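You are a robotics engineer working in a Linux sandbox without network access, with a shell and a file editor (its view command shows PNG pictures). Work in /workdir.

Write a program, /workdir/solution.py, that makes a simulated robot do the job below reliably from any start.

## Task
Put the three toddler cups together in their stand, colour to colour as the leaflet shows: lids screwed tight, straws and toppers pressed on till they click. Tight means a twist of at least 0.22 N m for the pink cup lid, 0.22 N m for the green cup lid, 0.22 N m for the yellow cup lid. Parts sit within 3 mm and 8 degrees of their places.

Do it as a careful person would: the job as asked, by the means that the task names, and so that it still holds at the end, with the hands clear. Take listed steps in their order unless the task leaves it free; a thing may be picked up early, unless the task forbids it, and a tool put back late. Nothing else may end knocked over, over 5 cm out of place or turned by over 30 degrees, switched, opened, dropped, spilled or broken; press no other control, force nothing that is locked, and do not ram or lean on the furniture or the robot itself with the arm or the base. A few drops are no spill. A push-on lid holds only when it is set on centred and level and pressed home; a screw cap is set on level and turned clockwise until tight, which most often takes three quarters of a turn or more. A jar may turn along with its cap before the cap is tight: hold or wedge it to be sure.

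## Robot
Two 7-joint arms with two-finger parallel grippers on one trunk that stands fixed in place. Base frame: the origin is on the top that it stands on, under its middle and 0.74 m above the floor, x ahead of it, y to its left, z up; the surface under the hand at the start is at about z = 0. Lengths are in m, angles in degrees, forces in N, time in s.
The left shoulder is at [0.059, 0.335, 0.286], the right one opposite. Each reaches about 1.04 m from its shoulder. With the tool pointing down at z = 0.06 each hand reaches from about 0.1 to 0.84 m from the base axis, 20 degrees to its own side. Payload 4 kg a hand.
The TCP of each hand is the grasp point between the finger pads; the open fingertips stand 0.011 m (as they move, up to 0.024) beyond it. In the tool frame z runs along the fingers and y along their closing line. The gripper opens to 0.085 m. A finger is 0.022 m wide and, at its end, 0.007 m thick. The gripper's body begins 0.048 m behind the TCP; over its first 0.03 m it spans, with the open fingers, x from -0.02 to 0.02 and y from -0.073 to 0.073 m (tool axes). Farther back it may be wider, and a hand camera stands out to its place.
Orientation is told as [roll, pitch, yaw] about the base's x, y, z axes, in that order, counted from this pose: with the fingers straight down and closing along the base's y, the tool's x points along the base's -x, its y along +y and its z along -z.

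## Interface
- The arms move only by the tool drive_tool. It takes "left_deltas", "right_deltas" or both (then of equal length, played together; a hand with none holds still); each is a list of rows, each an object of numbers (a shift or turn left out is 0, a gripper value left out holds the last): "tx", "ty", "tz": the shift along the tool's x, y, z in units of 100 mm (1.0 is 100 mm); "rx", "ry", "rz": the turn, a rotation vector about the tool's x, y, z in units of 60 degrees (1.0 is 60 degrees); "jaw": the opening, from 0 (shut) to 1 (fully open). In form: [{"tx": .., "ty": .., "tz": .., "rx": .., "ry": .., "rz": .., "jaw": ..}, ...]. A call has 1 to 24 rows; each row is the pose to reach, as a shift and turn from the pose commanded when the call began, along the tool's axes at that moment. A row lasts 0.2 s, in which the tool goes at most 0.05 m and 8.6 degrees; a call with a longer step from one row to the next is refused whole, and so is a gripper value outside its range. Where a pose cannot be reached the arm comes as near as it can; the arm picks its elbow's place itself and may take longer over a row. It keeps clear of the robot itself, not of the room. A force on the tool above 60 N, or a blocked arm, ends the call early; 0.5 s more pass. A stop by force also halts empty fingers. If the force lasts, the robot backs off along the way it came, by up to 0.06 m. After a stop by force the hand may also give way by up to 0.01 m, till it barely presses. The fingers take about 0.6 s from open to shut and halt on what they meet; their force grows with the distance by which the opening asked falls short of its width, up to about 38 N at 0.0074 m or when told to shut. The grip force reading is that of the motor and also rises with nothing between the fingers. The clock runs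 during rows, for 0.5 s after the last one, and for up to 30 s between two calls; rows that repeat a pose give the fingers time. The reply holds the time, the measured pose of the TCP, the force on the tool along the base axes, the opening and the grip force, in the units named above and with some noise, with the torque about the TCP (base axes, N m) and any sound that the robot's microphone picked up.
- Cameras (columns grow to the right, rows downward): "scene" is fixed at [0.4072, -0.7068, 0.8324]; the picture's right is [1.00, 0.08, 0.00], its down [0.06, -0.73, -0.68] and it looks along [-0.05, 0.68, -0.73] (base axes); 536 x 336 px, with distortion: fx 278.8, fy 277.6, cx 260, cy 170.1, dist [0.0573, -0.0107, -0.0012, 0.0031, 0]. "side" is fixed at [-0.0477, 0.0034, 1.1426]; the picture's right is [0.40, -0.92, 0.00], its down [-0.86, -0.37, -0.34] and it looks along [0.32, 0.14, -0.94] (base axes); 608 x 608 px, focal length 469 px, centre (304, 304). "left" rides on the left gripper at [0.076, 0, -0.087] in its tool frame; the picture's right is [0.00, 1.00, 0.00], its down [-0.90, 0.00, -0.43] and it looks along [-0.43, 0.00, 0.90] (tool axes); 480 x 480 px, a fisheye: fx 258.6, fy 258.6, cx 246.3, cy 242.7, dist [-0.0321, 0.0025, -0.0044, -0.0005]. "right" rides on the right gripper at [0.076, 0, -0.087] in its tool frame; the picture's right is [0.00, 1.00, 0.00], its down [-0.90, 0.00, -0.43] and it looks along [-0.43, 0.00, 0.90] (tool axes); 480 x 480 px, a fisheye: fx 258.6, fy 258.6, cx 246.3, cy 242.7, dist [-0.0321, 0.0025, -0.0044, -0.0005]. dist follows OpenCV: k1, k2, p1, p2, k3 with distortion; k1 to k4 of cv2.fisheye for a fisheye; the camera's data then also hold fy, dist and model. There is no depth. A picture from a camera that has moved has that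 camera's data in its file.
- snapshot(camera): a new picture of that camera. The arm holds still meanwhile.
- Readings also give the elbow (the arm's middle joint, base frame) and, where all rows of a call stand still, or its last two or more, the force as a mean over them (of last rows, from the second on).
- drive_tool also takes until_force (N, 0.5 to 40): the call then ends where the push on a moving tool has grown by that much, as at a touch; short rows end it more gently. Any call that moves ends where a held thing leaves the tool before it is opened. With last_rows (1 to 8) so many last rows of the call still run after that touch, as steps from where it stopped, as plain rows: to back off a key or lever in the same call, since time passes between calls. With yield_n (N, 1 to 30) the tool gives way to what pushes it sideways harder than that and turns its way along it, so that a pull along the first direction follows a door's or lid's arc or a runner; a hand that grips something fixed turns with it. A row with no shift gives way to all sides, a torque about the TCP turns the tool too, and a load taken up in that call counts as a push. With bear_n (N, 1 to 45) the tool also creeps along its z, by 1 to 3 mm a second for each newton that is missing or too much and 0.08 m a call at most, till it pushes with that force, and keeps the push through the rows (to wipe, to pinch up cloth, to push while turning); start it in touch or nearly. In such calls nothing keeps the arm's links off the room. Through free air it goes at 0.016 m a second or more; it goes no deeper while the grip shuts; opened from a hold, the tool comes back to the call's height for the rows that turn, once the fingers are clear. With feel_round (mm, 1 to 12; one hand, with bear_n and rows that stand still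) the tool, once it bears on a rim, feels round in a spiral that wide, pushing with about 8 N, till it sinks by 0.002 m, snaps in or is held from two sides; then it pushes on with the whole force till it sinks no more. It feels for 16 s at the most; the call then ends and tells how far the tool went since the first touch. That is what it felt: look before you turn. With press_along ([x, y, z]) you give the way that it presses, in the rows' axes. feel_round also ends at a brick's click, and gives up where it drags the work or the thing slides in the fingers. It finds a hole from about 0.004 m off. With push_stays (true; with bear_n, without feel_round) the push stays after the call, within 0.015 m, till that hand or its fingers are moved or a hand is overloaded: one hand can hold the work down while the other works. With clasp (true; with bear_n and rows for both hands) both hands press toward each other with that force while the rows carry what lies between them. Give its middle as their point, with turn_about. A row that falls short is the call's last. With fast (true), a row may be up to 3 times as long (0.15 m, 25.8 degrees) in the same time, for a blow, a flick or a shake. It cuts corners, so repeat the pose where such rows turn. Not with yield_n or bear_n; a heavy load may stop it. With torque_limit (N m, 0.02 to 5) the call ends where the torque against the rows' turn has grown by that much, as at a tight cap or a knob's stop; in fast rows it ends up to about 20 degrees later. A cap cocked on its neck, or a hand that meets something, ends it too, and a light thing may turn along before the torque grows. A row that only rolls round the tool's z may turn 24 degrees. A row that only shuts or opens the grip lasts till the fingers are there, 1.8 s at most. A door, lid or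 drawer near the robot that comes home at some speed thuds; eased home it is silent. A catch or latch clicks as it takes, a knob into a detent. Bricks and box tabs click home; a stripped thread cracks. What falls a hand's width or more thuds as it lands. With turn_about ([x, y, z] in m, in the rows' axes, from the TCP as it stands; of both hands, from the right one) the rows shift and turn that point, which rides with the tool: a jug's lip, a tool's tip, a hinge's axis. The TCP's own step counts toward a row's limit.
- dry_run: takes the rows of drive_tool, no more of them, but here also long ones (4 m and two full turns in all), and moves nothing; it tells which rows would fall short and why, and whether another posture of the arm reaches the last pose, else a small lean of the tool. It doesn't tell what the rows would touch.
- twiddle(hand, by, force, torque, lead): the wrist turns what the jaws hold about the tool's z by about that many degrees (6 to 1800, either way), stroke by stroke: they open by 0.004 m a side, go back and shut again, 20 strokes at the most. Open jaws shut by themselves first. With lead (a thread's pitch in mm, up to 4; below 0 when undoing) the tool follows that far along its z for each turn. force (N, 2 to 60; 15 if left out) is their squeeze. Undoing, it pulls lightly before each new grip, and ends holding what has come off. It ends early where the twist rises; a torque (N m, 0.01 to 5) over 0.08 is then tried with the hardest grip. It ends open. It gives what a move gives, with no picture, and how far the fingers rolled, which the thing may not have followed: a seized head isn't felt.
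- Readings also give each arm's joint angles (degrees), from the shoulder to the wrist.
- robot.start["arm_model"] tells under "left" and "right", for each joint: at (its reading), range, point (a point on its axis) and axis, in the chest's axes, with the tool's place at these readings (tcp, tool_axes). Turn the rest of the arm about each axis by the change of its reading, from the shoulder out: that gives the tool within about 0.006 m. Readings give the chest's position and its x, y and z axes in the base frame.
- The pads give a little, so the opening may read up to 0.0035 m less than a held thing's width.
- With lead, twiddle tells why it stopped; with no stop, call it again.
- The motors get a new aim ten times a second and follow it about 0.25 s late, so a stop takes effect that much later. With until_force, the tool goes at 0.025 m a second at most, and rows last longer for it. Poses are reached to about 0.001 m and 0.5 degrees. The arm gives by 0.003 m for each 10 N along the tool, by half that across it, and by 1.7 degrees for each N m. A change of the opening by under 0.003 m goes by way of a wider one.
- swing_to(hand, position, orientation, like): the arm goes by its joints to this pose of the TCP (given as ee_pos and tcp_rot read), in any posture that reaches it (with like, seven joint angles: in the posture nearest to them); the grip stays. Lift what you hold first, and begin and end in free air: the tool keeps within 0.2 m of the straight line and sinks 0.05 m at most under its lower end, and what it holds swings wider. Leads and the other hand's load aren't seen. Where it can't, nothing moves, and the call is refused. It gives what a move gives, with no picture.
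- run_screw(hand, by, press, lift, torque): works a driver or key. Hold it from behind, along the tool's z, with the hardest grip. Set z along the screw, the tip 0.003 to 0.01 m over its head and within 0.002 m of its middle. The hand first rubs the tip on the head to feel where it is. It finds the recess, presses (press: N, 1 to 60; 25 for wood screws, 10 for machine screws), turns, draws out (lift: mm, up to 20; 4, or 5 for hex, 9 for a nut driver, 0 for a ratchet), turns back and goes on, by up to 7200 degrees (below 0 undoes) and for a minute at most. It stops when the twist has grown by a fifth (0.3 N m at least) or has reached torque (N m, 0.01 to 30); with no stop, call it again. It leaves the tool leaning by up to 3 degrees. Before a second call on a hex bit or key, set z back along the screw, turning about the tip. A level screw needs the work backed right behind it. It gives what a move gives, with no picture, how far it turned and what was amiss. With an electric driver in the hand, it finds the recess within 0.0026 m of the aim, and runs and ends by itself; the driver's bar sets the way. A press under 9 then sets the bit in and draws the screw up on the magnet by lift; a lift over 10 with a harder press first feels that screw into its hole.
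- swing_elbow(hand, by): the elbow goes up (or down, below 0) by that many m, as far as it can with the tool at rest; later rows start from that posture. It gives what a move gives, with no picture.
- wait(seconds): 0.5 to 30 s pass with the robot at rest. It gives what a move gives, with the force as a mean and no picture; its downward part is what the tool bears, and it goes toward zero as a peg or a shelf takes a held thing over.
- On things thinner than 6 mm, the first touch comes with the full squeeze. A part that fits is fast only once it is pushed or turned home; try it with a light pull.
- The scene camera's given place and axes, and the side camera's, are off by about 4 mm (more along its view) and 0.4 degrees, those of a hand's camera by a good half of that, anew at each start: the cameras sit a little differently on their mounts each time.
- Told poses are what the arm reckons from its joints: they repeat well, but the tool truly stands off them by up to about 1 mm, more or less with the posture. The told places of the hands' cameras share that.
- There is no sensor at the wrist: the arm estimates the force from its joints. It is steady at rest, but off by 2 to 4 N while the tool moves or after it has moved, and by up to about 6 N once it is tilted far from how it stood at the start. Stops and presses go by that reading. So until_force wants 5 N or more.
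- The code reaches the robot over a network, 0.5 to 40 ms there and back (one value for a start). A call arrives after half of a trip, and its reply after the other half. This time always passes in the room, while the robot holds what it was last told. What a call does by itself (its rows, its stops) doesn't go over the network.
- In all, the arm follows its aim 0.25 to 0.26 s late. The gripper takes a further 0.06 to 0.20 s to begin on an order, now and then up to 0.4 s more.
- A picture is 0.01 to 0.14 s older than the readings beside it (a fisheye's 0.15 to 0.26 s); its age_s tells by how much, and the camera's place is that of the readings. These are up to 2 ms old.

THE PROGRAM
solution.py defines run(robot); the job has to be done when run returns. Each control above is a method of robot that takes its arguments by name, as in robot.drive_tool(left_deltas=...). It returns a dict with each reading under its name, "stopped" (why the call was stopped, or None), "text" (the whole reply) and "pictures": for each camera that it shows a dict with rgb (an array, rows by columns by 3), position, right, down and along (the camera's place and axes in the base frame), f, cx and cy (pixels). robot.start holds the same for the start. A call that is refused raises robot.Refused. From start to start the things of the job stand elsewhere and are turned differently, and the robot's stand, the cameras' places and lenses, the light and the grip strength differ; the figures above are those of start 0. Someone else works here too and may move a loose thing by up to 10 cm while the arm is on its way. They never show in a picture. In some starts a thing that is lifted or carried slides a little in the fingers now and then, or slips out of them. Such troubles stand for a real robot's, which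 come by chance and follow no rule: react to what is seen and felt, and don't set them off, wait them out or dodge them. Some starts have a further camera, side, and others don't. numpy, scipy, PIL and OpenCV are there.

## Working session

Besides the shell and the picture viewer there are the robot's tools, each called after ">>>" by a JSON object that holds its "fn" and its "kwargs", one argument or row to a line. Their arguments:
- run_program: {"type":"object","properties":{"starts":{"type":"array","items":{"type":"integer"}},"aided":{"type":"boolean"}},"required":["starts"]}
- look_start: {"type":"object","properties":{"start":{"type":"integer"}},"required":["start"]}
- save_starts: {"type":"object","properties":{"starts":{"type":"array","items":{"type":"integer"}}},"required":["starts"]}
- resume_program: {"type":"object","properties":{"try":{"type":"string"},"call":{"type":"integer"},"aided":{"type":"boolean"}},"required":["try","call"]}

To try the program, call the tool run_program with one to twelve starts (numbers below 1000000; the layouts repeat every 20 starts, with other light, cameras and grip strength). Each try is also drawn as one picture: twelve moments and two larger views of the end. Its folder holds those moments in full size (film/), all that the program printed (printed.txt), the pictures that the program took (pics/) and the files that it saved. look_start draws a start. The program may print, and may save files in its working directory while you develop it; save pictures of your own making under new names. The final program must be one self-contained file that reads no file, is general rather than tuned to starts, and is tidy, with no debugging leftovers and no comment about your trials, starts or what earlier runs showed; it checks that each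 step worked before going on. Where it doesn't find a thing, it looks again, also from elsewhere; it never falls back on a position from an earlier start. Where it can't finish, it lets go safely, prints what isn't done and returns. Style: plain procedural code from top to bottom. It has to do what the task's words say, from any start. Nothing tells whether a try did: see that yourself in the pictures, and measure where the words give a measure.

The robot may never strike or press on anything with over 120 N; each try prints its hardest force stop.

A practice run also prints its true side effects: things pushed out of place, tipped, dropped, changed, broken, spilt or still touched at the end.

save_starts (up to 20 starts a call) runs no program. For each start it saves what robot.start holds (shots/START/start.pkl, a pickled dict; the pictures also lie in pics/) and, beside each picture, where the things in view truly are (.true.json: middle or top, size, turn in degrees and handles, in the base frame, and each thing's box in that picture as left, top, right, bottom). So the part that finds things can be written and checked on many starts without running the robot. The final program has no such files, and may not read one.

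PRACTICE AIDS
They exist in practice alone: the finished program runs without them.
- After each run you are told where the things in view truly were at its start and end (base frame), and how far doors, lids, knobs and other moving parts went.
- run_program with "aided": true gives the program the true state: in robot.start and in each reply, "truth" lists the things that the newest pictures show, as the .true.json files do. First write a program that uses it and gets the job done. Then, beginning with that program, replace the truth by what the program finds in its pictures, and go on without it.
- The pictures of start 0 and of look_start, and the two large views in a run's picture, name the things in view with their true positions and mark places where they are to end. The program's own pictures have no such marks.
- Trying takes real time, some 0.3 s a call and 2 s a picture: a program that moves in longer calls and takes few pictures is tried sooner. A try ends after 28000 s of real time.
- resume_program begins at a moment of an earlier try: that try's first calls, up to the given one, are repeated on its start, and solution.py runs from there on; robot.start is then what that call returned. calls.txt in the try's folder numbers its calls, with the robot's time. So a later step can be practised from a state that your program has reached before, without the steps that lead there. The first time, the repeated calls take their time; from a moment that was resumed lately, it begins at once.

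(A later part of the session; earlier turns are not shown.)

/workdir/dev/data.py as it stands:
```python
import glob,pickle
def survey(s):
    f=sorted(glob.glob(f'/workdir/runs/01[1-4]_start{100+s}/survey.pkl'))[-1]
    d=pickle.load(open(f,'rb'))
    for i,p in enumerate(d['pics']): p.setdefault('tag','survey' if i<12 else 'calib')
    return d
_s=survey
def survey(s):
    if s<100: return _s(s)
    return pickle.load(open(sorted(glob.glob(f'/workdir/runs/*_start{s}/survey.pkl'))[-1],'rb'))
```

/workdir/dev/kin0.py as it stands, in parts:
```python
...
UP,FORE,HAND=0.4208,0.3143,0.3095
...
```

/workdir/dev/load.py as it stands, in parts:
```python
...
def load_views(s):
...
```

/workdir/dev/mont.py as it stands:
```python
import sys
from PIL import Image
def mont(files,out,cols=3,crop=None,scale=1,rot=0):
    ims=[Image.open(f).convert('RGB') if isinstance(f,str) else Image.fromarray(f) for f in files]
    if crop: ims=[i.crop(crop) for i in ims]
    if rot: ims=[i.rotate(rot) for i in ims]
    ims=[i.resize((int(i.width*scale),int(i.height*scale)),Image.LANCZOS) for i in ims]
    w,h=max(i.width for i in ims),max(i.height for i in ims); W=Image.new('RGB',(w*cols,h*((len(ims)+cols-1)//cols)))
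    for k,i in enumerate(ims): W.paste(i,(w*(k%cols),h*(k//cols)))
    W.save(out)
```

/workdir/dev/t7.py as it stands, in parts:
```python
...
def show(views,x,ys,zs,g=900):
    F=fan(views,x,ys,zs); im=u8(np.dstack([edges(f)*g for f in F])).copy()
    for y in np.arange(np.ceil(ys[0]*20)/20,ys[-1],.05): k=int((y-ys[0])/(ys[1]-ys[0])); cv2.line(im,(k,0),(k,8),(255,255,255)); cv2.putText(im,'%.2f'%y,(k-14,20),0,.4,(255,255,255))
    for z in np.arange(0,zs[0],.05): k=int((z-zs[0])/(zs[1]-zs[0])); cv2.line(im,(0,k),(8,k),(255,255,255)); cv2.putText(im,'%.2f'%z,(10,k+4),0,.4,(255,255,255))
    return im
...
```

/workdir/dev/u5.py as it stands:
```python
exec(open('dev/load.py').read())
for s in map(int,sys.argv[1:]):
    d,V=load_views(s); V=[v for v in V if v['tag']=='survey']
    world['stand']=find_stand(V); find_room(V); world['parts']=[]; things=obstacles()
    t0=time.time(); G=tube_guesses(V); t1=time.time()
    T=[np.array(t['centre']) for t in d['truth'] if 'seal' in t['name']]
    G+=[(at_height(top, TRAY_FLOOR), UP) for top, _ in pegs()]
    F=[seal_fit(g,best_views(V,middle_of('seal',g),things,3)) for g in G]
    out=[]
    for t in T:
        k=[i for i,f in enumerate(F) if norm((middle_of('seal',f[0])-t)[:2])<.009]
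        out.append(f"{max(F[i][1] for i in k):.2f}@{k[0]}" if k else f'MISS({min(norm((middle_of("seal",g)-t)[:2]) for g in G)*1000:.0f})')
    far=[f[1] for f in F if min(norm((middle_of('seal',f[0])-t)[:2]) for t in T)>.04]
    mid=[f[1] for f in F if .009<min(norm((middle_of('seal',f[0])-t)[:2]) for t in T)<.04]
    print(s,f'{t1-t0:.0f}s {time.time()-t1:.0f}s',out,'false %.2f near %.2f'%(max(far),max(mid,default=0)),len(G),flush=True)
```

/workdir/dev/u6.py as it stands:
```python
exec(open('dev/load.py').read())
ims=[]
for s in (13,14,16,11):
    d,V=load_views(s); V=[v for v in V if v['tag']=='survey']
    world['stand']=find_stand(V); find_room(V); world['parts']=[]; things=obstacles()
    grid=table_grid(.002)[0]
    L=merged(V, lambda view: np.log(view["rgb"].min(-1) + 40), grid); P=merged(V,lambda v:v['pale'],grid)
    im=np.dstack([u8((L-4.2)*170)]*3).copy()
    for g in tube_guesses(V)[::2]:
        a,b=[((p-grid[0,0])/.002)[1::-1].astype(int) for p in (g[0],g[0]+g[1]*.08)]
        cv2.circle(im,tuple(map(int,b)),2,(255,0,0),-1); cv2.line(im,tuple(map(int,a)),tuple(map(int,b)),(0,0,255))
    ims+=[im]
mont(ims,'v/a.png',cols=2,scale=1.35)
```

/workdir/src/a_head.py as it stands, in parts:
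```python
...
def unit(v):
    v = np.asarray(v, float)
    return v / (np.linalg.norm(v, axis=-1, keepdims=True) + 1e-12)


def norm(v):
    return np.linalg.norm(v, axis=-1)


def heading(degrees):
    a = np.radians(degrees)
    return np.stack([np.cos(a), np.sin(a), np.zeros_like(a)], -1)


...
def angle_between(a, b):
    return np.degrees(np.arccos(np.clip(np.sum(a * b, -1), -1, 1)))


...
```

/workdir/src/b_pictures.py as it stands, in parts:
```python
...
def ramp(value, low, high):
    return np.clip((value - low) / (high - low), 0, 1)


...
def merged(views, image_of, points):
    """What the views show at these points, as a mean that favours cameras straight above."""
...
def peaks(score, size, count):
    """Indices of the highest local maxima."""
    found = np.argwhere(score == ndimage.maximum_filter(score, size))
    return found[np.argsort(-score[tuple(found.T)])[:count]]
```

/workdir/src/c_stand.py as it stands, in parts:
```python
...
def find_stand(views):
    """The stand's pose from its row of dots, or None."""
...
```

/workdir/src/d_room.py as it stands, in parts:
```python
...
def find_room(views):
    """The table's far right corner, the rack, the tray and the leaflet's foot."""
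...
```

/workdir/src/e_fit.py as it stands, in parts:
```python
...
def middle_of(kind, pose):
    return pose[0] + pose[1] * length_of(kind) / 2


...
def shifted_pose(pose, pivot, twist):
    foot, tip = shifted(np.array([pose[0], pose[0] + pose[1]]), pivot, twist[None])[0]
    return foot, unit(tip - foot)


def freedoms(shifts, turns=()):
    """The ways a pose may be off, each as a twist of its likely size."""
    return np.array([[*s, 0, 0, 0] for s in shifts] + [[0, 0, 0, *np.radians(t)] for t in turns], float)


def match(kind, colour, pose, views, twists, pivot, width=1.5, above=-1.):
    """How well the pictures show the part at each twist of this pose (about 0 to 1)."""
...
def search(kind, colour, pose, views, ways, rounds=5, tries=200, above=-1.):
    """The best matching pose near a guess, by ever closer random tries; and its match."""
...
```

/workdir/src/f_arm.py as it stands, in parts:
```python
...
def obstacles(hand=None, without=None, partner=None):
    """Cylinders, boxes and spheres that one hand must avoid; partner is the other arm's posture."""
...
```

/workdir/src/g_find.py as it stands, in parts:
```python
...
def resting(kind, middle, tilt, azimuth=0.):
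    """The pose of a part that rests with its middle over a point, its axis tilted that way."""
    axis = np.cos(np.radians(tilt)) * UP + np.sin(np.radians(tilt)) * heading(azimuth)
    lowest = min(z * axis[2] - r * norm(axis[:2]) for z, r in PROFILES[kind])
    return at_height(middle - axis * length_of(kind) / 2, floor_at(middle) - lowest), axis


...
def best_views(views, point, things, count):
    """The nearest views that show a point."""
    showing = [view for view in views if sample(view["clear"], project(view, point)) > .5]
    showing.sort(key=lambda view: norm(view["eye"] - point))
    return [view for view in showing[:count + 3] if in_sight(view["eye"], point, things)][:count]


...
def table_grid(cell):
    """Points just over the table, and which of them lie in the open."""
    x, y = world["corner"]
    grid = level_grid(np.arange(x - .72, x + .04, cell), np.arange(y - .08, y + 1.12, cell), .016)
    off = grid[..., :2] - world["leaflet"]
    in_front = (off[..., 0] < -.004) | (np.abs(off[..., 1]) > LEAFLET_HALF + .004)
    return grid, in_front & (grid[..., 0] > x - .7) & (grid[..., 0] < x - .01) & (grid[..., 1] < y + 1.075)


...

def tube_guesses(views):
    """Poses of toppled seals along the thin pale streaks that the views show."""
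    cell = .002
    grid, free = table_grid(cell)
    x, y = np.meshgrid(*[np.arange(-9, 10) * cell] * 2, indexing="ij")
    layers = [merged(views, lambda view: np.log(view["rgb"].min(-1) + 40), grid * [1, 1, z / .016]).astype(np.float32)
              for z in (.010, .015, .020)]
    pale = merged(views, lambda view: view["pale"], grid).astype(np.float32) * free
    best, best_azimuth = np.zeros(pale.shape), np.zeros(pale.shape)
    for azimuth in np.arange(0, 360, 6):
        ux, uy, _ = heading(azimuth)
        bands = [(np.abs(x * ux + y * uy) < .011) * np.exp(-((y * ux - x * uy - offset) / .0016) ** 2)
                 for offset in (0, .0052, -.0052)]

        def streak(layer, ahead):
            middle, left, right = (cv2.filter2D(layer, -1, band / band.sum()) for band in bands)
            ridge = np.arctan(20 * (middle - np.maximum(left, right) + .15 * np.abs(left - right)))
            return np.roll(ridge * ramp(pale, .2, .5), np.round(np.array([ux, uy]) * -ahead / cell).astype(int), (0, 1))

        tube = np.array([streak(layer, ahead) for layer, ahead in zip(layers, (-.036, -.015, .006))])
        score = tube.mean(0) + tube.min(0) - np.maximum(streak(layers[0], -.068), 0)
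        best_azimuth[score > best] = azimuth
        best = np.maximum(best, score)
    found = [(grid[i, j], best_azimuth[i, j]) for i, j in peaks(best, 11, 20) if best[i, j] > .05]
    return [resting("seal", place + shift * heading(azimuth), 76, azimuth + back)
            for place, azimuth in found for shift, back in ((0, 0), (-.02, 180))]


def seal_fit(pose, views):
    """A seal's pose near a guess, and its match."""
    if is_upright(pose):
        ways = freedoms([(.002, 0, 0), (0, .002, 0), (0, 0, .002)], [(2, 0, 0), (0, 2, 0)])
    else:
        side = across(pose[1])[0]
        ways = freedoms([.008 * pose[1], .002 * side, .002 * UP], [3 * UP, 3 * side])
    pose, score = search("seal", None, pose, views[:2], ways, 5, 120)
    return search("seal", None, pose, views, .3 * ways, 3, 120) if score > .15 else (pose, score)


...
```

```bash
cd /workdir && python3 - <<'E'
s=open('src/g_find.py').read()
a=s.index('def tube_guesses'); b=s.index('def seal_fit')
s=s[:a]+'''def whiteness(view):
    return np.log(view["rgb"][..., 0] + 40) + .4 * view["pale"]


def tube_guesses(views):
    """Poses of toppled seals along the thin pale streaks that the views show."""
    cell = .002
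    grid, free = table_grid(cell)
    x, y = np.meshgrid(*[np.arange(-7, 8) * cell] * 2, indexing="ij")
    layers = [merged(views, whiteness, grid * [1, 1, z / .016]).astype(np.float32) for z in (.011, .016, .021)]
    pale = ramp(merged(views, lambda view: view["pale"], grid).astype(np.float32), .2, .5) * free
    best, best_azimuth = np.zeros(pale.shape), np.zeros(pale.shape)
    for angle in np.arange(0, 180, 6):
        ux, uy, _ = heading(angle)
        bands = [(np.abs(x * ux + y * uy) < .011) * np.exp(-((y * ux - x * uy - offset) / .0016) ** 2)
                 for offset in (0, .0048, -.0048)]
        ridges = []
        for layer in layers:
            middle, left, right = (cv2.filter2D(layer, -1, band / band.sum()) for band in bands)
            ridges.append(pale * np.arctan(25 * (middle - np.maximum(left, right) + .15 * np.abs(left - right))))
        for azimuth in (angle, angle + 180):
            beyond, *tube = (np.roll(ridges[k], np.round(-ahead * heading(azimuth)[:2] / cell).astype(int), (0, 1))
                             for k, ahead in ((0, -.068), (0, -.036), (1, -.015), (2, .006)))
            score = np.mean(tube, 0) + np.min(tube, 0) - np.maximum(beyond, 0)
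            best_azimuth[score > best] = azimuth
            best = np.maximum(best, score)
    return [resting("seal", grid[i, j] + shift * heading(best_azimuth[i, j]), 76, best_azimuth[i, j] + back)
            for i, j in peaks(best, 11, 20) if best[i, j] > .05 for shift, back in ((0, 0), (-.02, 180))]


'''+s[b:]
open('src/g_find.py','w').write(s)
E
export OMP_NUM_THREADS=1 OPENBLAS_NUM_THREADS=1; (python3 dev/u5.py 0 1 2 3 4 5 6 7 8 9 > v/o1.txt 2>&1 &  python3 dev/u5.py 10 11 12 13 14 15 16 17 18 19 > v/o2.txt 2>&1; wait); cat v/o1.txt v/o2.txt
```

```text
0 5s 5s ['0.54@2', '0.46@4', '0.67@0'] false 0.30 near 0.20 46
1 5s 5s ['0.54@4', '0.50@6', '0.54@0'] false 0.25 near 0.23 46
2 5s 4s ['0.50@2', '0.46@38', '0.60@1'] false 0.26 near 0.36 46
3 5s 4s ['0.61@0', '0.44@38', '0.54@36'] false 0.34 near 0.45 46
4 6s 5s ['0.60@2', '0.50@0', '0.50@18'] false 0.26 near 0.28 46
5 6s 4s ['0.49@3', 'MISS(21)', '0.64@28'] false 0.24 near 0.23 46
6 5s 5s ['0.46@6', '0.49@0', '0.54@5'] false 0.32 near 0.20 46
7 5s 5s ['0.70@0', '0.41@10', '0.46@12'] false 0.23 near 0.30 46
8 5s 4s ['0.51@0', '0.31@42', 'MISS(28)'] false 0.33 near 0.16 46
9 5s 4s ['MISS(44)', '0.49@14', '0.59@0'] false 0.34 near 0.18 46
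10 5s 4s ['0.56@0', '0.50@2', '0.48@5'] false 0.23 near 0.34 46
11 5s 5s ['0.49@0', '0.48@5', '0.52@14'] false 0.20 near 0.30 46
12 5s 4s ['0.59@0', '0.55@12', '0.45@2'] false 0.17 near 0.48 46
13 5s 3s ['0.50@2', '0.68@26', 'MISS(40)'] false 0.22 near 0.24 46
14 5s 5s ['0.37@11', '0.60@0', '0.35@8'] false 0.26 near 0.21 46
15 6s 5s ['0.50@10', '0.49@24', '0.53@0'] false 0.23 near 0.13 46
16 5s 6s ['0.38@23', '0.61@2', '0.65@0'] false 0.27 near 0.26 46
17 5s 5s ['0.46@0', '0.59@4', '0.45@18'] false 0.23 near 0.23 46
18 5s 5s ['0.58@4', '0.54@0', '0.50@8'] false 0.29 near 0.36 46
19 5s 4s ['0.51@4', '0.70@2', '0.52@0'] false 0.43 near 0.29 46
```

```bash
cd /workdir && cat > dev/u11.py <<'E'
exec(open('dev/load.py').read())
for s in map(int,sys.argv[1:]):
    d,V=load_views(s); V=[v for v in V if v['tag']=='survey']
    world['stand']=find_stand(V); find_room(V); world['parts']=[]; things=obstacles()
    ref=[]
    for t in d['truth']:
        if 'seal' in t['name'] and t['tilt']>10:
            m=np.array(t['centre']); B=best_views(V,m,things,3)
            ref.append(max((seal_fit(resting('seal',m,76,a),B) for a in np.arange(0,360,12.)),key=lambda f:f[1]-20*max(0,norm((middle_of('seal',f[0])-m)[:2])-.007)))
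    grid,free=table_grid(.002)
    L={n:[merged(V,f,grid*[1,1,z/.016]).astype(np.float32) for z in (.011,.016,.021,.026)] for n,f in dict(B=lambda v:np.log(v['rgb'].min(-1)+40),G=lambda v:np.log(v['rgb'][...,1]+40),R=lambda v:np.log(v['rgb'][...,0]+40),P=lambda v:v['pale']).items()}
    pickle.dump(dict(grid=grid.astype(np.float32),free=free,L=L,ref=ref,trays=world['trays']),open(f'v/seal{s}.pkl','wb'))
    print(s,[round(float(r[1]),2) for r in ref],flush=True)
E
export OMP_NUM_THREADS=1 OPENBLAS_NUM_THREADS=1; (python3 dev/u11.py 0 1 2 3 4 5 6 7 8 9 > v/o1.txt 2>&1 &  python3 dev/u11.py 10 11 12 13 14 15 16 17 18 19 > v/o2.txt 2>&1; wait); cat v/o1.txt v/o2.txt | tr '\n' ' '
```

```text
0 [0.55, 0.46, 0.69] 1 [0.54, 0.47, 0.55] 2 [0.48, 0.46, 0.6] 3 [0.62, 0.44, 0.53] 4 [0.61, 0.51, 0.5] 5 [0.49, 0.48, 0.66] 6 [0.45, 0.47, 0.49] 7 [0.68, 0.43, 0.45] 8 [0.5, 0.47] 9 [0.5, 0.47, 0.59] 10 [0.57, 0.48, 0.48] 11 [0.48, 0.48, 0.52] 12 [0.59, 0.54, 0.4] 13 [0.48, 0.68, 0.54] 14 [0.35, 0.62, 0.36] 15 [0.52, 0.44, 0.53] 16 [0.39, 0.6, 0.65] 17 [0.46, 0.59, 0.45] 18 [0.53, 0.54, 0.52] 19 [0.53, 0.65, 0.52] 
```

```bash
cd /workdir && cat > dev/u12.py <<'E'
exec(open('dev/load.py').read())
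def guesses(D,ch='B',off=.0052,asym=.15,k=20,head=0,wid=.0016,beyond_w=1,kh=8):
    cell=.002; grid,free,L=D['grid'][:,:330],D['free'][:,:330],{n:[a[:,:330].copy() for a in l] for n,l in D['L'].items()}
    x,y=np.meshgrid(*[np.arange(-13,14)*cell]*2,indexing='ij'); layers=L[ch][:3]; pale=ramp(L['P'][1],.2,.5)*free
    best,az=np.zeros(pale.shape),np.zeros(pale.shape)
    H=cv2.GaussianBlur(L['B'][3],(0,0),.7); gx,gy=np.gradient(H)
    for angle in np.arange(0,180,7.5):
        ux,uy,_=heading(angle); al,asd=x*ux+y*uy,y*ux-x*uy
        bands=[((np.abs(al)<.011)*np.exp(-((asd-o)/wid)**2))[7:-7,7:-7] for o in (0,off,-off)]
        ridges=[]
        for layer in layers:
            m,l,r=(cv2.filter2D(layer,-1,b/b.sum()) for b in bands)
            ridges.append(pale*np.arctan(k*(m-np.maximum(l,r)+asym*np.abs(l-r))))
        if head:
            E=np.arctan(kh*np.abs(gx*ux+gy*uy)).astype(np.float32)
            W=[(np.abs(al)<.011)*(np.abs(asd-o)<.007) for o in(.014,-.014)]
            wings=np.minimum(*[cv2.filter2D(E,-1,w/w.sum()) for w in W])*ramp(cv2.blur(L['P'][3],(9,9)),.1,.4)
        for a in (angle,angle+180):
            sh=lambda im,ahead: np.roll(im,np.round(-ahead*heading(a)[:2]/cell).astype(int),(0,1))
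            b,*tube=(sh(ridges[i],ah) for i,ah in ((0,-.068),(0,-.036),(1,-.015),(2,.006)))
            sc=np.mean(tube,0)+np.min(tube,0)-beyond_w*np.maximum(b,0)
            if head: sc=np.maximum(sc,0)**.5*sh(wings,.036)**head
            az[sc>best]=a; best=np.maximum(best,sc)
    return [(grid[i,j],az[i,j]) for i,j in peaks(best,11,60)]
DD=[pickle.load(open(f'v/seal{s}.pkl','rb')) for s in range(20)]
def test(**kw):
    R=[]
    for D in DD:
        G=guesses(D,**kw)
        for pose,_ in D['ref']:
            m=middle_of('seal',pose); u=unit(pose[1]*[1,1,0]); 
            ok=[n for n,(p,a) in enumerate(G) if (heading(a)@u>.97 and abs((p-m)@u)<.016 or heading(a)@u<-.97 and abs((p-.02*heading(a)-m)@u)<.016) and abs(np.cross(u,p-m)[2])<.006]
            R.append(ok[0] if ok else 99)
    print(kw,sorted(R)[-12:],flush=True)
for kw in eval(sys.argv[1]): test(**kw)
E
export OMP_NUM_THREADS=1 OPENBLAS_NUM_THREADS=1; (python3 dev/u12.py "[{},dict(off=.0065),dict(ch='G',off=.0065),dict(off=.0065,k=50),dict(off=.0065,asym=.05,k=50),dict(off=.0065,asym=0,k=50,wid=.0022)]" > v/o1.txt 2>&1 &  python3 dev/u12.py "[dict(head=1),dict(head=1,off=.0065),dict(head=.5,off=.0065,k=50,asym=.05),dict(head=1,off=.0065,k=50,asym=.05,kh=30),dict(head=1,ch='G',off=.006,k=50,asym=.05,kh=30)]" > v/o2.txt 2>&1; wait); cat v/o1.txt v/o2.txt
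```

```text
{} [7, 7, 8, 8, 9, 13, 99, 99, 99, 99, 99, 99]
{'off': 0.0065} [5, 5, 5, 5, 5, 5, 8, 11, 99, 99, 99, 99]
{'ch': 'G', 'off': 0.0065} [4, 4, 4, 4, 5, 5, 5, 8, 8, 99, 99, 99]
{'off': 0.0065, 'k': 50} [5, 5, 5, 5, 5, 5, 8, 11, 99, 99, 99, 99]
{'off': 0.0065, 'asym': 0.05, 'k': 50} [5, 5, 5, 6, 6, 6, 17, 99, 99, 99, 99, 99]
{'off': 0.0065, 'asym': 0, 'k': 50, 'wid': 0.0022} [5, 5, 5, 5, 6, 6, 6, 8, 27, 99, 99, 99]
{'head': 1} [13, 14, 17, 18, 21, 21, 22, 26, 30, 57, 59, 99]
{'head': 1, 'off': 0.0065} [22, 24, 26, 28, 28, 34, 99, 99, 99, 99, 99, 99]
/workdir/dev/u12.py:22: RuntimeWarning: invalid value encountered in sqrt
  if head: sc=np.maximum(sc,0)**.5*sh(wings,.036)**head
{'head': 0.5, 'off': 0.0065, 'k': 50, 'asym': 0.05} [6, 6, 7, 8, 9, 10, 11, 15, 16, 20, 99, 99]
{'head': 1, 'off': 0.0065, 'k': 50, 'asym': 0.05, 'kh': 30} [5, 5, 7, 8, 8, 10, 13, 14, 15, 34, 36, 99]
{'head': 1, 'ch': 'G', 'off': 0.006, 'k': 50, 'asym': 0.05, 'kh': 30} [4, 4, 6, 7, 8, 8, 9, 9, 11, 29, 30, 99]
```

```bash
cd /workdir && cat > dev/u13.py <<'E'
import sys; sys.argv=['','[]']
exec(open('dev/u12.py').read())
ims=[]
for s,D in enumerate(DD):
    G=guesses(D,ch='G',off=.0065)
    for pose,_ in D['ref']:
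        m=middle_of('seal',pose); u=unit(pose[1]*[1,1,0])
        ok=[n for n,(p,a) in enumerate(G) if (heading(a)@u>.97 and abs((p-m)@u)<.016 or heading(a)@u<-.97 and abs((p-.02*heading(a)-m)@u)<.016) and abs(np.cross(u,p-m)[2])<.006]
        if not ok or ok[0]>7:
            i,j=((m-D['grid'][0,0])/.002)[:2].astype(int); print(s,ok,[(n,round(float((p-m)@u),3),round(float(np.cross(u,p-m)[2]),3),round(float(angle_between(heading(a),u)))) for n,(p,a) in enumerate(G) if norm(p-m)<.05])
            for k in (0,1,2):
                P=np.pad(D['L']['G'][k],40)[i:i+80,j:j+80]; ims.append(u8((P-np.median(P))*400+150))
mont([np.dstack([i]*3) for i in ims],'v/a.png',cols=6,scale=3)
E
python3 dev/u13.py
```

```text
9 [] [(7, 0.007, 0.006, 0), (28, -0.029, 0.011, 165), (31, -0.016, -0.015, 0), (35, -0.003, -0.023, 15), (39, -0.041, -0.016, 180), (58, 0.018, -0.027, 90)]
9 [] [(1, 0.027, 0.001, 1), (12, 0.033, 0.018, 89), (24, 0.029, 0.034, 97)]
13 [8, 10] [(8, 0.002, 0.001, 2), (10, -0.014, 0.002, 178), (33, 0.012, -0.021, 170), (41, 0.037, -0.01, 65), (49, -0.039, -0.024, 32), (51, 0.027, -0.036, 65)]
16 [] [(4, -0.021, -0.0, 2), (8, 0.041, -0.005, 5), (19, 0.036, 0.01, 92), (23, 0.036, -0.023, 95), (53, -0.005, -0.03, 40), (55, -0.014, -0.038, 148)]
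17 [8, 9] [(5, 0.017, 0.002, 2), (8, -0.03, 0.001, 178), (9, -0.01, -0.001, 178), (12, 0.04, 0.007, 10), (36, -0.027, -0.03, 163)]
```

View /workdir/v/a.png

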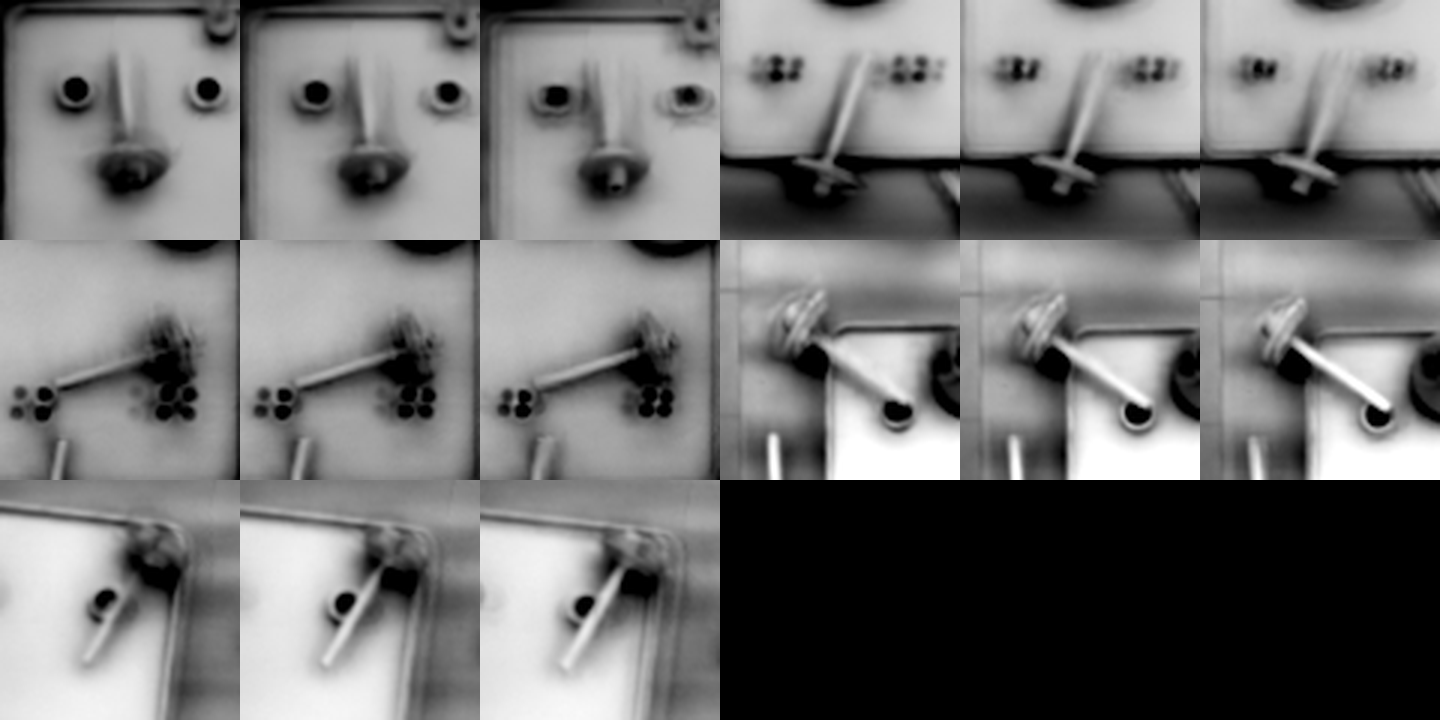

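```bash
cd /workdir && python3 - <<'E'
s=open('src/g_find.py').read()
a=s.index('def whiteness'); b=s.index('def tube_guesses')
s=s[:a]+s[b:]
s=s.replace('''    layers = [merged(views, whiteness, grid * [1, 1, z / .016]).astype(np.float32) for z in (.011, .016, .021)]''','''    layers = [merged(views, lambda view: np.log(view["rgb"][..., 1] + 40), grid * [1, 1, z / .016]).astype(np.float32)
              for z in (.011, .016, .021)]''')
s=s.replace('(0, .0048, -.0048)','(0, .0065, -.0065)').replace('np.arctan(25 *','np.arctan(20 *')
s=s.replace('peaks(best, 11, 20)','peaks(best, 11, 16)')
s=s.replace('''        ways = freedoms([.008 * pose[1], .002 * side, .002 * UP], [3 * UP, 3 * side])
    pose, score = search("seal", None, pose, views[:2], ways, 5, 120)
    return search("seal", None, pose, views, .3 * ways, 3, 120) if score > .15 else (pose, score)
''','''        slides = np.array([[*(ahead * unit(pose[1] * [1, 1, 0]) + aside * side + up * UP), 0, 0, yaw]
                           for ahead in np.arange(-.034, .035, .002) for aside in (-.004, 0, .004)
                           for up in (0, .004) for yaw in (-.06, 0, .06)])
        middle = middle_of("seal", pose)
        pose = shifted_pose(pose, middle, slides[match("seal", None, pose, views[:2], slides, middle, 3).argmax()])
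        ways = freedoms([.003 * pose[1], .002 * side, .003 * UP], [3 * UP, 4 * side])
    pose, score = search("seal", None, pose, views, ways, 4, 120)
    return search("seal", None, pose, views, .4 * ways, 3, 120) if score > .15 else (pose, score)
''')
open('src/g_find.py','w').write(s)
E
export OMP_NUM_THREADS=1 OPENBLAS_NUM_THREADS=1; (python3 dev/u5.py 0 1 2 3 4 5 6 7 8 9 > v/o1.txt 2>&1 &  python3 dev/u5.py 10 11 12 13 14 15 16 17 18 19 > v/o2.txt 2>&1; wait); cat v/o1.txt v/o2.txt
```

```text
0 6s 6s ['0.55@4', '0.44@2', '0.69@0'] false 0.37 near 0.07 38
1 5s 5s ['0.54@4', '0.50@6', '0.57@0'] false 0.25 near 0.21 38
2 4s 4s ['0.51@4', '0.49@28', '0.59@0'] false 0.23 near 0.39 38
3 5s 6s ['0.62@0', '0.44@24', '0.54@16'] false 0.21 near 0.46 38
4 5s 6s ['0.63@2', '0.52@0', '0.51@8'] false 0.24 near 0.29 38
5 5s 5s ['0.51@0', '0.49@20', '0.66@16'] false 0.25 near 0.32 38
6 5s 4s ['0.46@6', '0.50@0', '0.52@3'] false 0.42 near 0.24 38
7 5s 5s ['0.69@0', '0.45@6', '0.46@4'] false 0.28 near 0.32 38
8 5s 6s ['0.54@0', '0.36@34', '0.46@12'] false 0.19 near 0.19 38
9 5s 6s ['MISS(44)', '0.53@4', '0.60@0'] false 0.37 near 0.24 38
10 5s 6s ['0.56@0', '0.50@4', '0.49@2'] false 0.24 near 0.32 38
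11 5s 7s ['0.50@0', '0.49@2', '0.52@8'] false 0.22 near 0.31 38
12 5s 6s ['0.59@0', '0.55@12', '0.44@2'] false 0.37 near 0.48 38
13 5s 5s ['0.50@0', '0.69@14', 'MISS(40)'] false 0.23 near 0.26 38
14 5s 6s ['0.37@3', '0.62@0', '0.43@6'] false 0.27 near 0.21 38
15 6s 7s ['0.53@16', '0.49@20', '0.54@0'] false 0.28 near 0.13 38
16 6s 5s ['0.38@8', '0.62@0', '0.65@2'] false 0.32 near 0.28 38
17 6s 6s ['0.47@0', '0.59@8', '0.45@10'] false 0.23 near 0.24 38
18 6s 6s ['0.58@4', '0.54@0', '0.54@2'] false 0.33 near 0.42 38
19 4s 4s ['0.54@2', '0.68@6', '0.52@0'] false 0.45 near 0.29 38
```

```bash
cd /workdir && sed -i 's/for s in (13,14,16,11):/for s in (13,9,2,19):/' dev/u6.py && python3 dev/u6.py && echo ok
```

```text
ok
```

View /workdir/v/a.png

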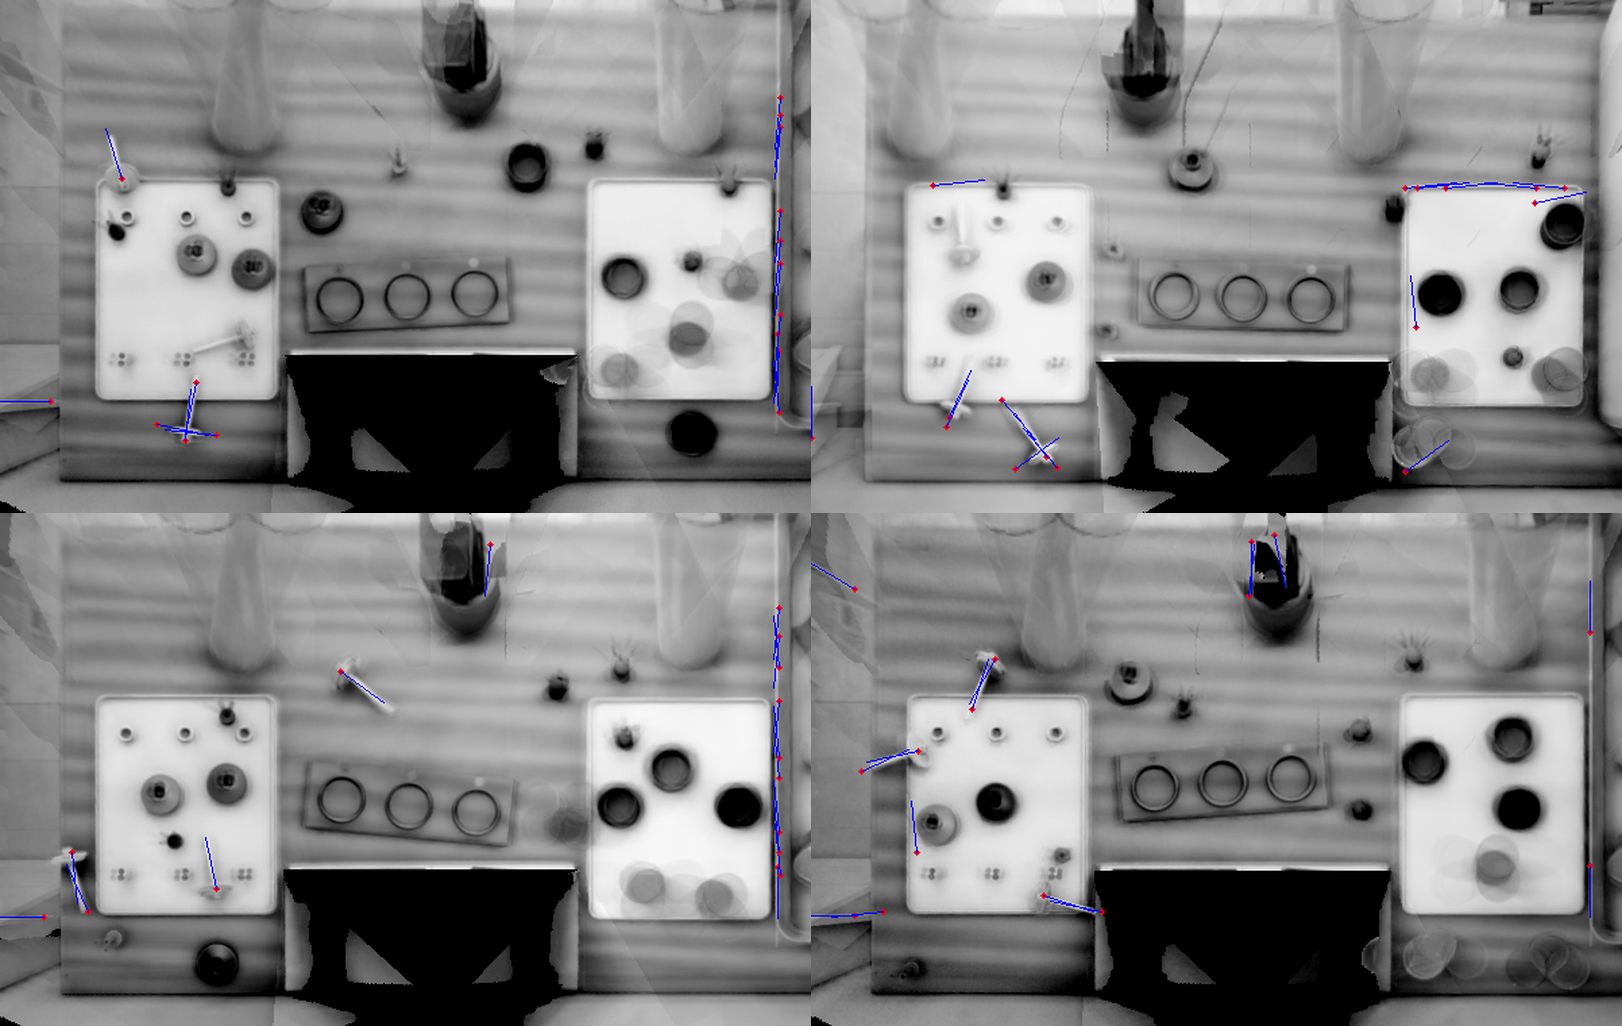

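```bash
cd /workdir && python3 - <<'E'
s=open('src/g_find.py').read()
s=s.replace('''    return grid, in_front & (grid[..., 0] > x - .7) & (grid[..., 0] < x - .01) & (grid[..., 1] < y + 1.075)
''','''    within = (grid[..., :2] > [x - .7, y - .05]) & (grid[..., :2] < [x - .01, y + 1.06 + .1 * (grid[..., 0].max() < 0)])
    return grid, in_front & within.all(-1) & (norm(grid[..., :2]) > .055)
''').replace(' + .1 * (grid[..., 0].max() < 0)','')
s=s.replace('peaks(best, 11, 16)','peaks(best, 11, 28)')
open('src/g_find.py','w').write(s)
E
export OMP_NUM_THREADS=1 OPENBLAS_NUM_THREADS=1; (python3 dev/u2.py 0 1 2 3 4 5 6 7 8 9 > v/o1.txt 2>&1 &  python3 dev/u2.py 10 11 12 13 14 15 16 17 18 19 > v/o2.txt 2>&1; wait); cat v/o1.txt v/o2.txt | sed 's/boot/b/g;s/cup/c/g;s/seal/S/g;s/lid/l/g;s/straw/s/g;s/topper/t/g;s/:0\././g;s/\/-1//g'
```

```text
0 29s pb.76/1 gb.76/2 yb.84/1 pc.76/1 gc.72/0 yc.85/1 pS.69/6t75 gS.55/6t74 yS.48/4t80 pl.90/6 gl.90/6 yl.60 ps.76/5 gs.77/6 ys.76 pt.59/2 gt.65/1 yt.74 falseS 0.40 62
1 27s pb.82/1 gb.89/2 yb.73/1 pc.67/1 gc.72/0 yc.67/2 pS.56/3t81 gS.55/3t77 yS.49/4t77 pl.89/3 gl.83/3 yl.90 ps.71/5 gs.78/3 ys.74 pt.68/2 gt.89/2 yt.89 falseS 0.31 62
2 21s pb.83/2 gb.84/2 yb.93/2 pc.59/2 gc.64/3 yc.66/1 pS.60/1t76 gS.51/2t79 yS.46/1t75 pl.89/1 gl.90/1 yl.84 ps.73/1 gs.74/2 ys.80 pt.79/4 gt.80/3 yt.73 falseS 0.35 62
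3 25s pb.75/1 gb.86/2 yb.92/2 pc.63/1 gc.71/1 yc.74/0 pS.62/3t74 gS.54/2t76 yS.44/2t79 pl.87/3 gl.87/2 yl.78 ps.75/2 gs.73/2 ys.74 pt.76/2 gt.76/1 yt.67 falseS 0.21 62
4 25s pb.86/2 gb.89/2 yb.87/3 pc.65/1 gc.60/0 yc.79/1 pS.63/3t77 gS.52/2t77 yS.51/3t75 pl.73/2 gl.84/2 yl.76 ps.71/2 gs.77/2 ys.77 pt.74/2 gt.85/2 yt.84 falseS 0.31 62
5 31s pb.83/3 gb.87/2 yb.65/3 pc.64/3 gc.75/3 yc.74/3 pS.66/2t71 gS.51/7t77 yS.48/1t81 pl.69/5 gl.65/5 yl.84 ps.68/3 gs.76/4 ys.59 pt.66/3 gt.57/6 yt.50 falseS 0.27 62
6 27s pb.84/4 gb.88/4 yb.91/4 pc.58/2 gc.78/3 yc.70/3 pS.55/2t78 gS.50/1t80 yS.46/3t76 pl.80/5 gl.88/2 yl.87 ps.66/3 gs.45/8!! ys.70 pt.73/4 gt.88/3 yt.73 falseS 0.35 62
7 23s pb.82/2 gb.88/2 yb.91/2 pc.63/3 gc.63/4 yc.70/2 pS.69/1t73 gS.46/1t79 yS.45/0t78 pl.86/1 gl.91/1 yl.80 ps.77/1 gs.79/1 ys.73 pt.76/3 gt.88/3 yt.73 falseS 0.32 62
8 20s pb.90/1 gb.86/2 yb.93/2 pc.62/1 gc.67/1 yc.66/3 pS.53/3t80 gS.47/1t76 yS.35/5t4 pl.82/5 gl.86/4 yl.91 ps.59/1 gs.79/2 ys.64 pt.70/2 gt.86/1 yt.57 falseS 0.23 62
9 29s pb.88/5 gb.84/6 yb.95/5 pc.59/3 gc.82/3 yc.71/3 pS.60/5t78 gS.60/6t75 yS.53/4t81 pl.81/5 gl.89/4 yl.71 ps.63/3 gs.51/1 ys.63 pt.71/6 gt.74/5 yt.77 falseS 0.37 62
10 24s pb.85/2 gb.87/3 yb.81/2 pc.68/2 gc.81/2 yc.67/5 pS.57/3t75 gS.51/3t76 yS.48/3t82 pl.88/4 gl.67/2 yl.73 ps.73/4 gs.70/3 ys.67 pt.64/3 gt.80/2 yt.58 falseS 0.42 62
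11 26s pb.87/2 gb.87/1 yb.79/3 pc.64/2t180 gc.73/2 yc.60/1 pS.52/1t76 gS.50/3t74 yS.48/2t80 pl.84/2 gl.86/2 yl.89 ps.78/2 gs.68/2 ys.72 pt.72/1 gt.85/2 yt.71 falseS 0.36 62
12 24s pb.73/2 gb.88/1 yb.90/2 pc.56/1 gc.62/2 yc.66/1 pS.59/3t74 gS.55/3t80 yS.47/2t75 pl.86/3 gl.86/3 yl.78 ps.77/3 gs.75/4 ys.69 pt.78/1 gt.86/1 yt.71 falseS 0.38 62
13 26s pb.84/1 gb.94/1 yb.86/2 pc.61/1 gc.68/1 yc.74/1 pS.69/1t72 gS.54/2t76 yS.48/3t76 pl.85/1 gl.82/1 yl.79 ps.79/1 gs.77/1 ys.81 pt.63/1 gt.80/1 yt.70 falseS 0.26 62
14 30s pb.88/3 gb.87/2 yb.95/2 pc.60/1 gc.64/2 yc.58/2 pS.62/3t72 gS.43/8t78!! yS.37/4t78 pl.89/4 gl.67/4 yl.68 ps.69/1 gs.66/4t98 ys.58 pt.65/3 gt.83/3 yt.80 falseS 0.36 62
15 29s pb.89/2 gb.88/0 yb.81/2 pc.61/2 gc.73/2 yc.66/2 pS.53/3t83 gS.52/1t78 yS.50/7t78 pl.87/4 gl.81/3 yl.71 ps.69/3 gs.74/5 ys.80 pt.67/1 gt.74/1 yt.66 falseS 0.38 62
16 26s pb.80/1 gb.88/0 yb.78/2 pc.68/1 gc.68/1 yc.67/1 pS.66/6t78 gS.62/5t70 yS.41/719t69!! pl.74/3 gl.77/4 yl.77 ps.71/6 gs.71/6 ys.77 pt.60/1 gt.83/3 yt.76 falseS 0.41 62
17 26s pb.83/1 gb.93/2 yb.72/1 pc.71/1t180 gc.66/3 yc.56/3 pS.59/3t81 gS.48/3t80 yS.45/3t78 pl.82/4 gl.71/3 yl.94 ps.73/2t105 gs.73/3 ys.69 pt.77/2 gt.87/3 yt.83 falseS 0.25 62
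18 23s pb.88/5 gb.90/5 yb.88/6 pc.59/4 gc.74/3 yc.65/6 pS.58/4t76 gS.54/4t76 yS.54/3t76 pl.82/3 gl.81/2 yl.82 ps.72/3 gs.70/3 ys.71 pt.64/5 gt.91/5 yt.83 falseS 0.42 62
19 27s pb.86/3 gb.89/3 yb.96/4 pc.68/4 gc.66/3 yc.62/3 pS.70/4t74 gS.54/5t82 yS.52/4t78 pl.85/2 gl.74/3 yl.90 ps.69/3 gs.76/3 ys.65 pt.67/2 gt.78/2 yt.73 falseS 0.30 62
```

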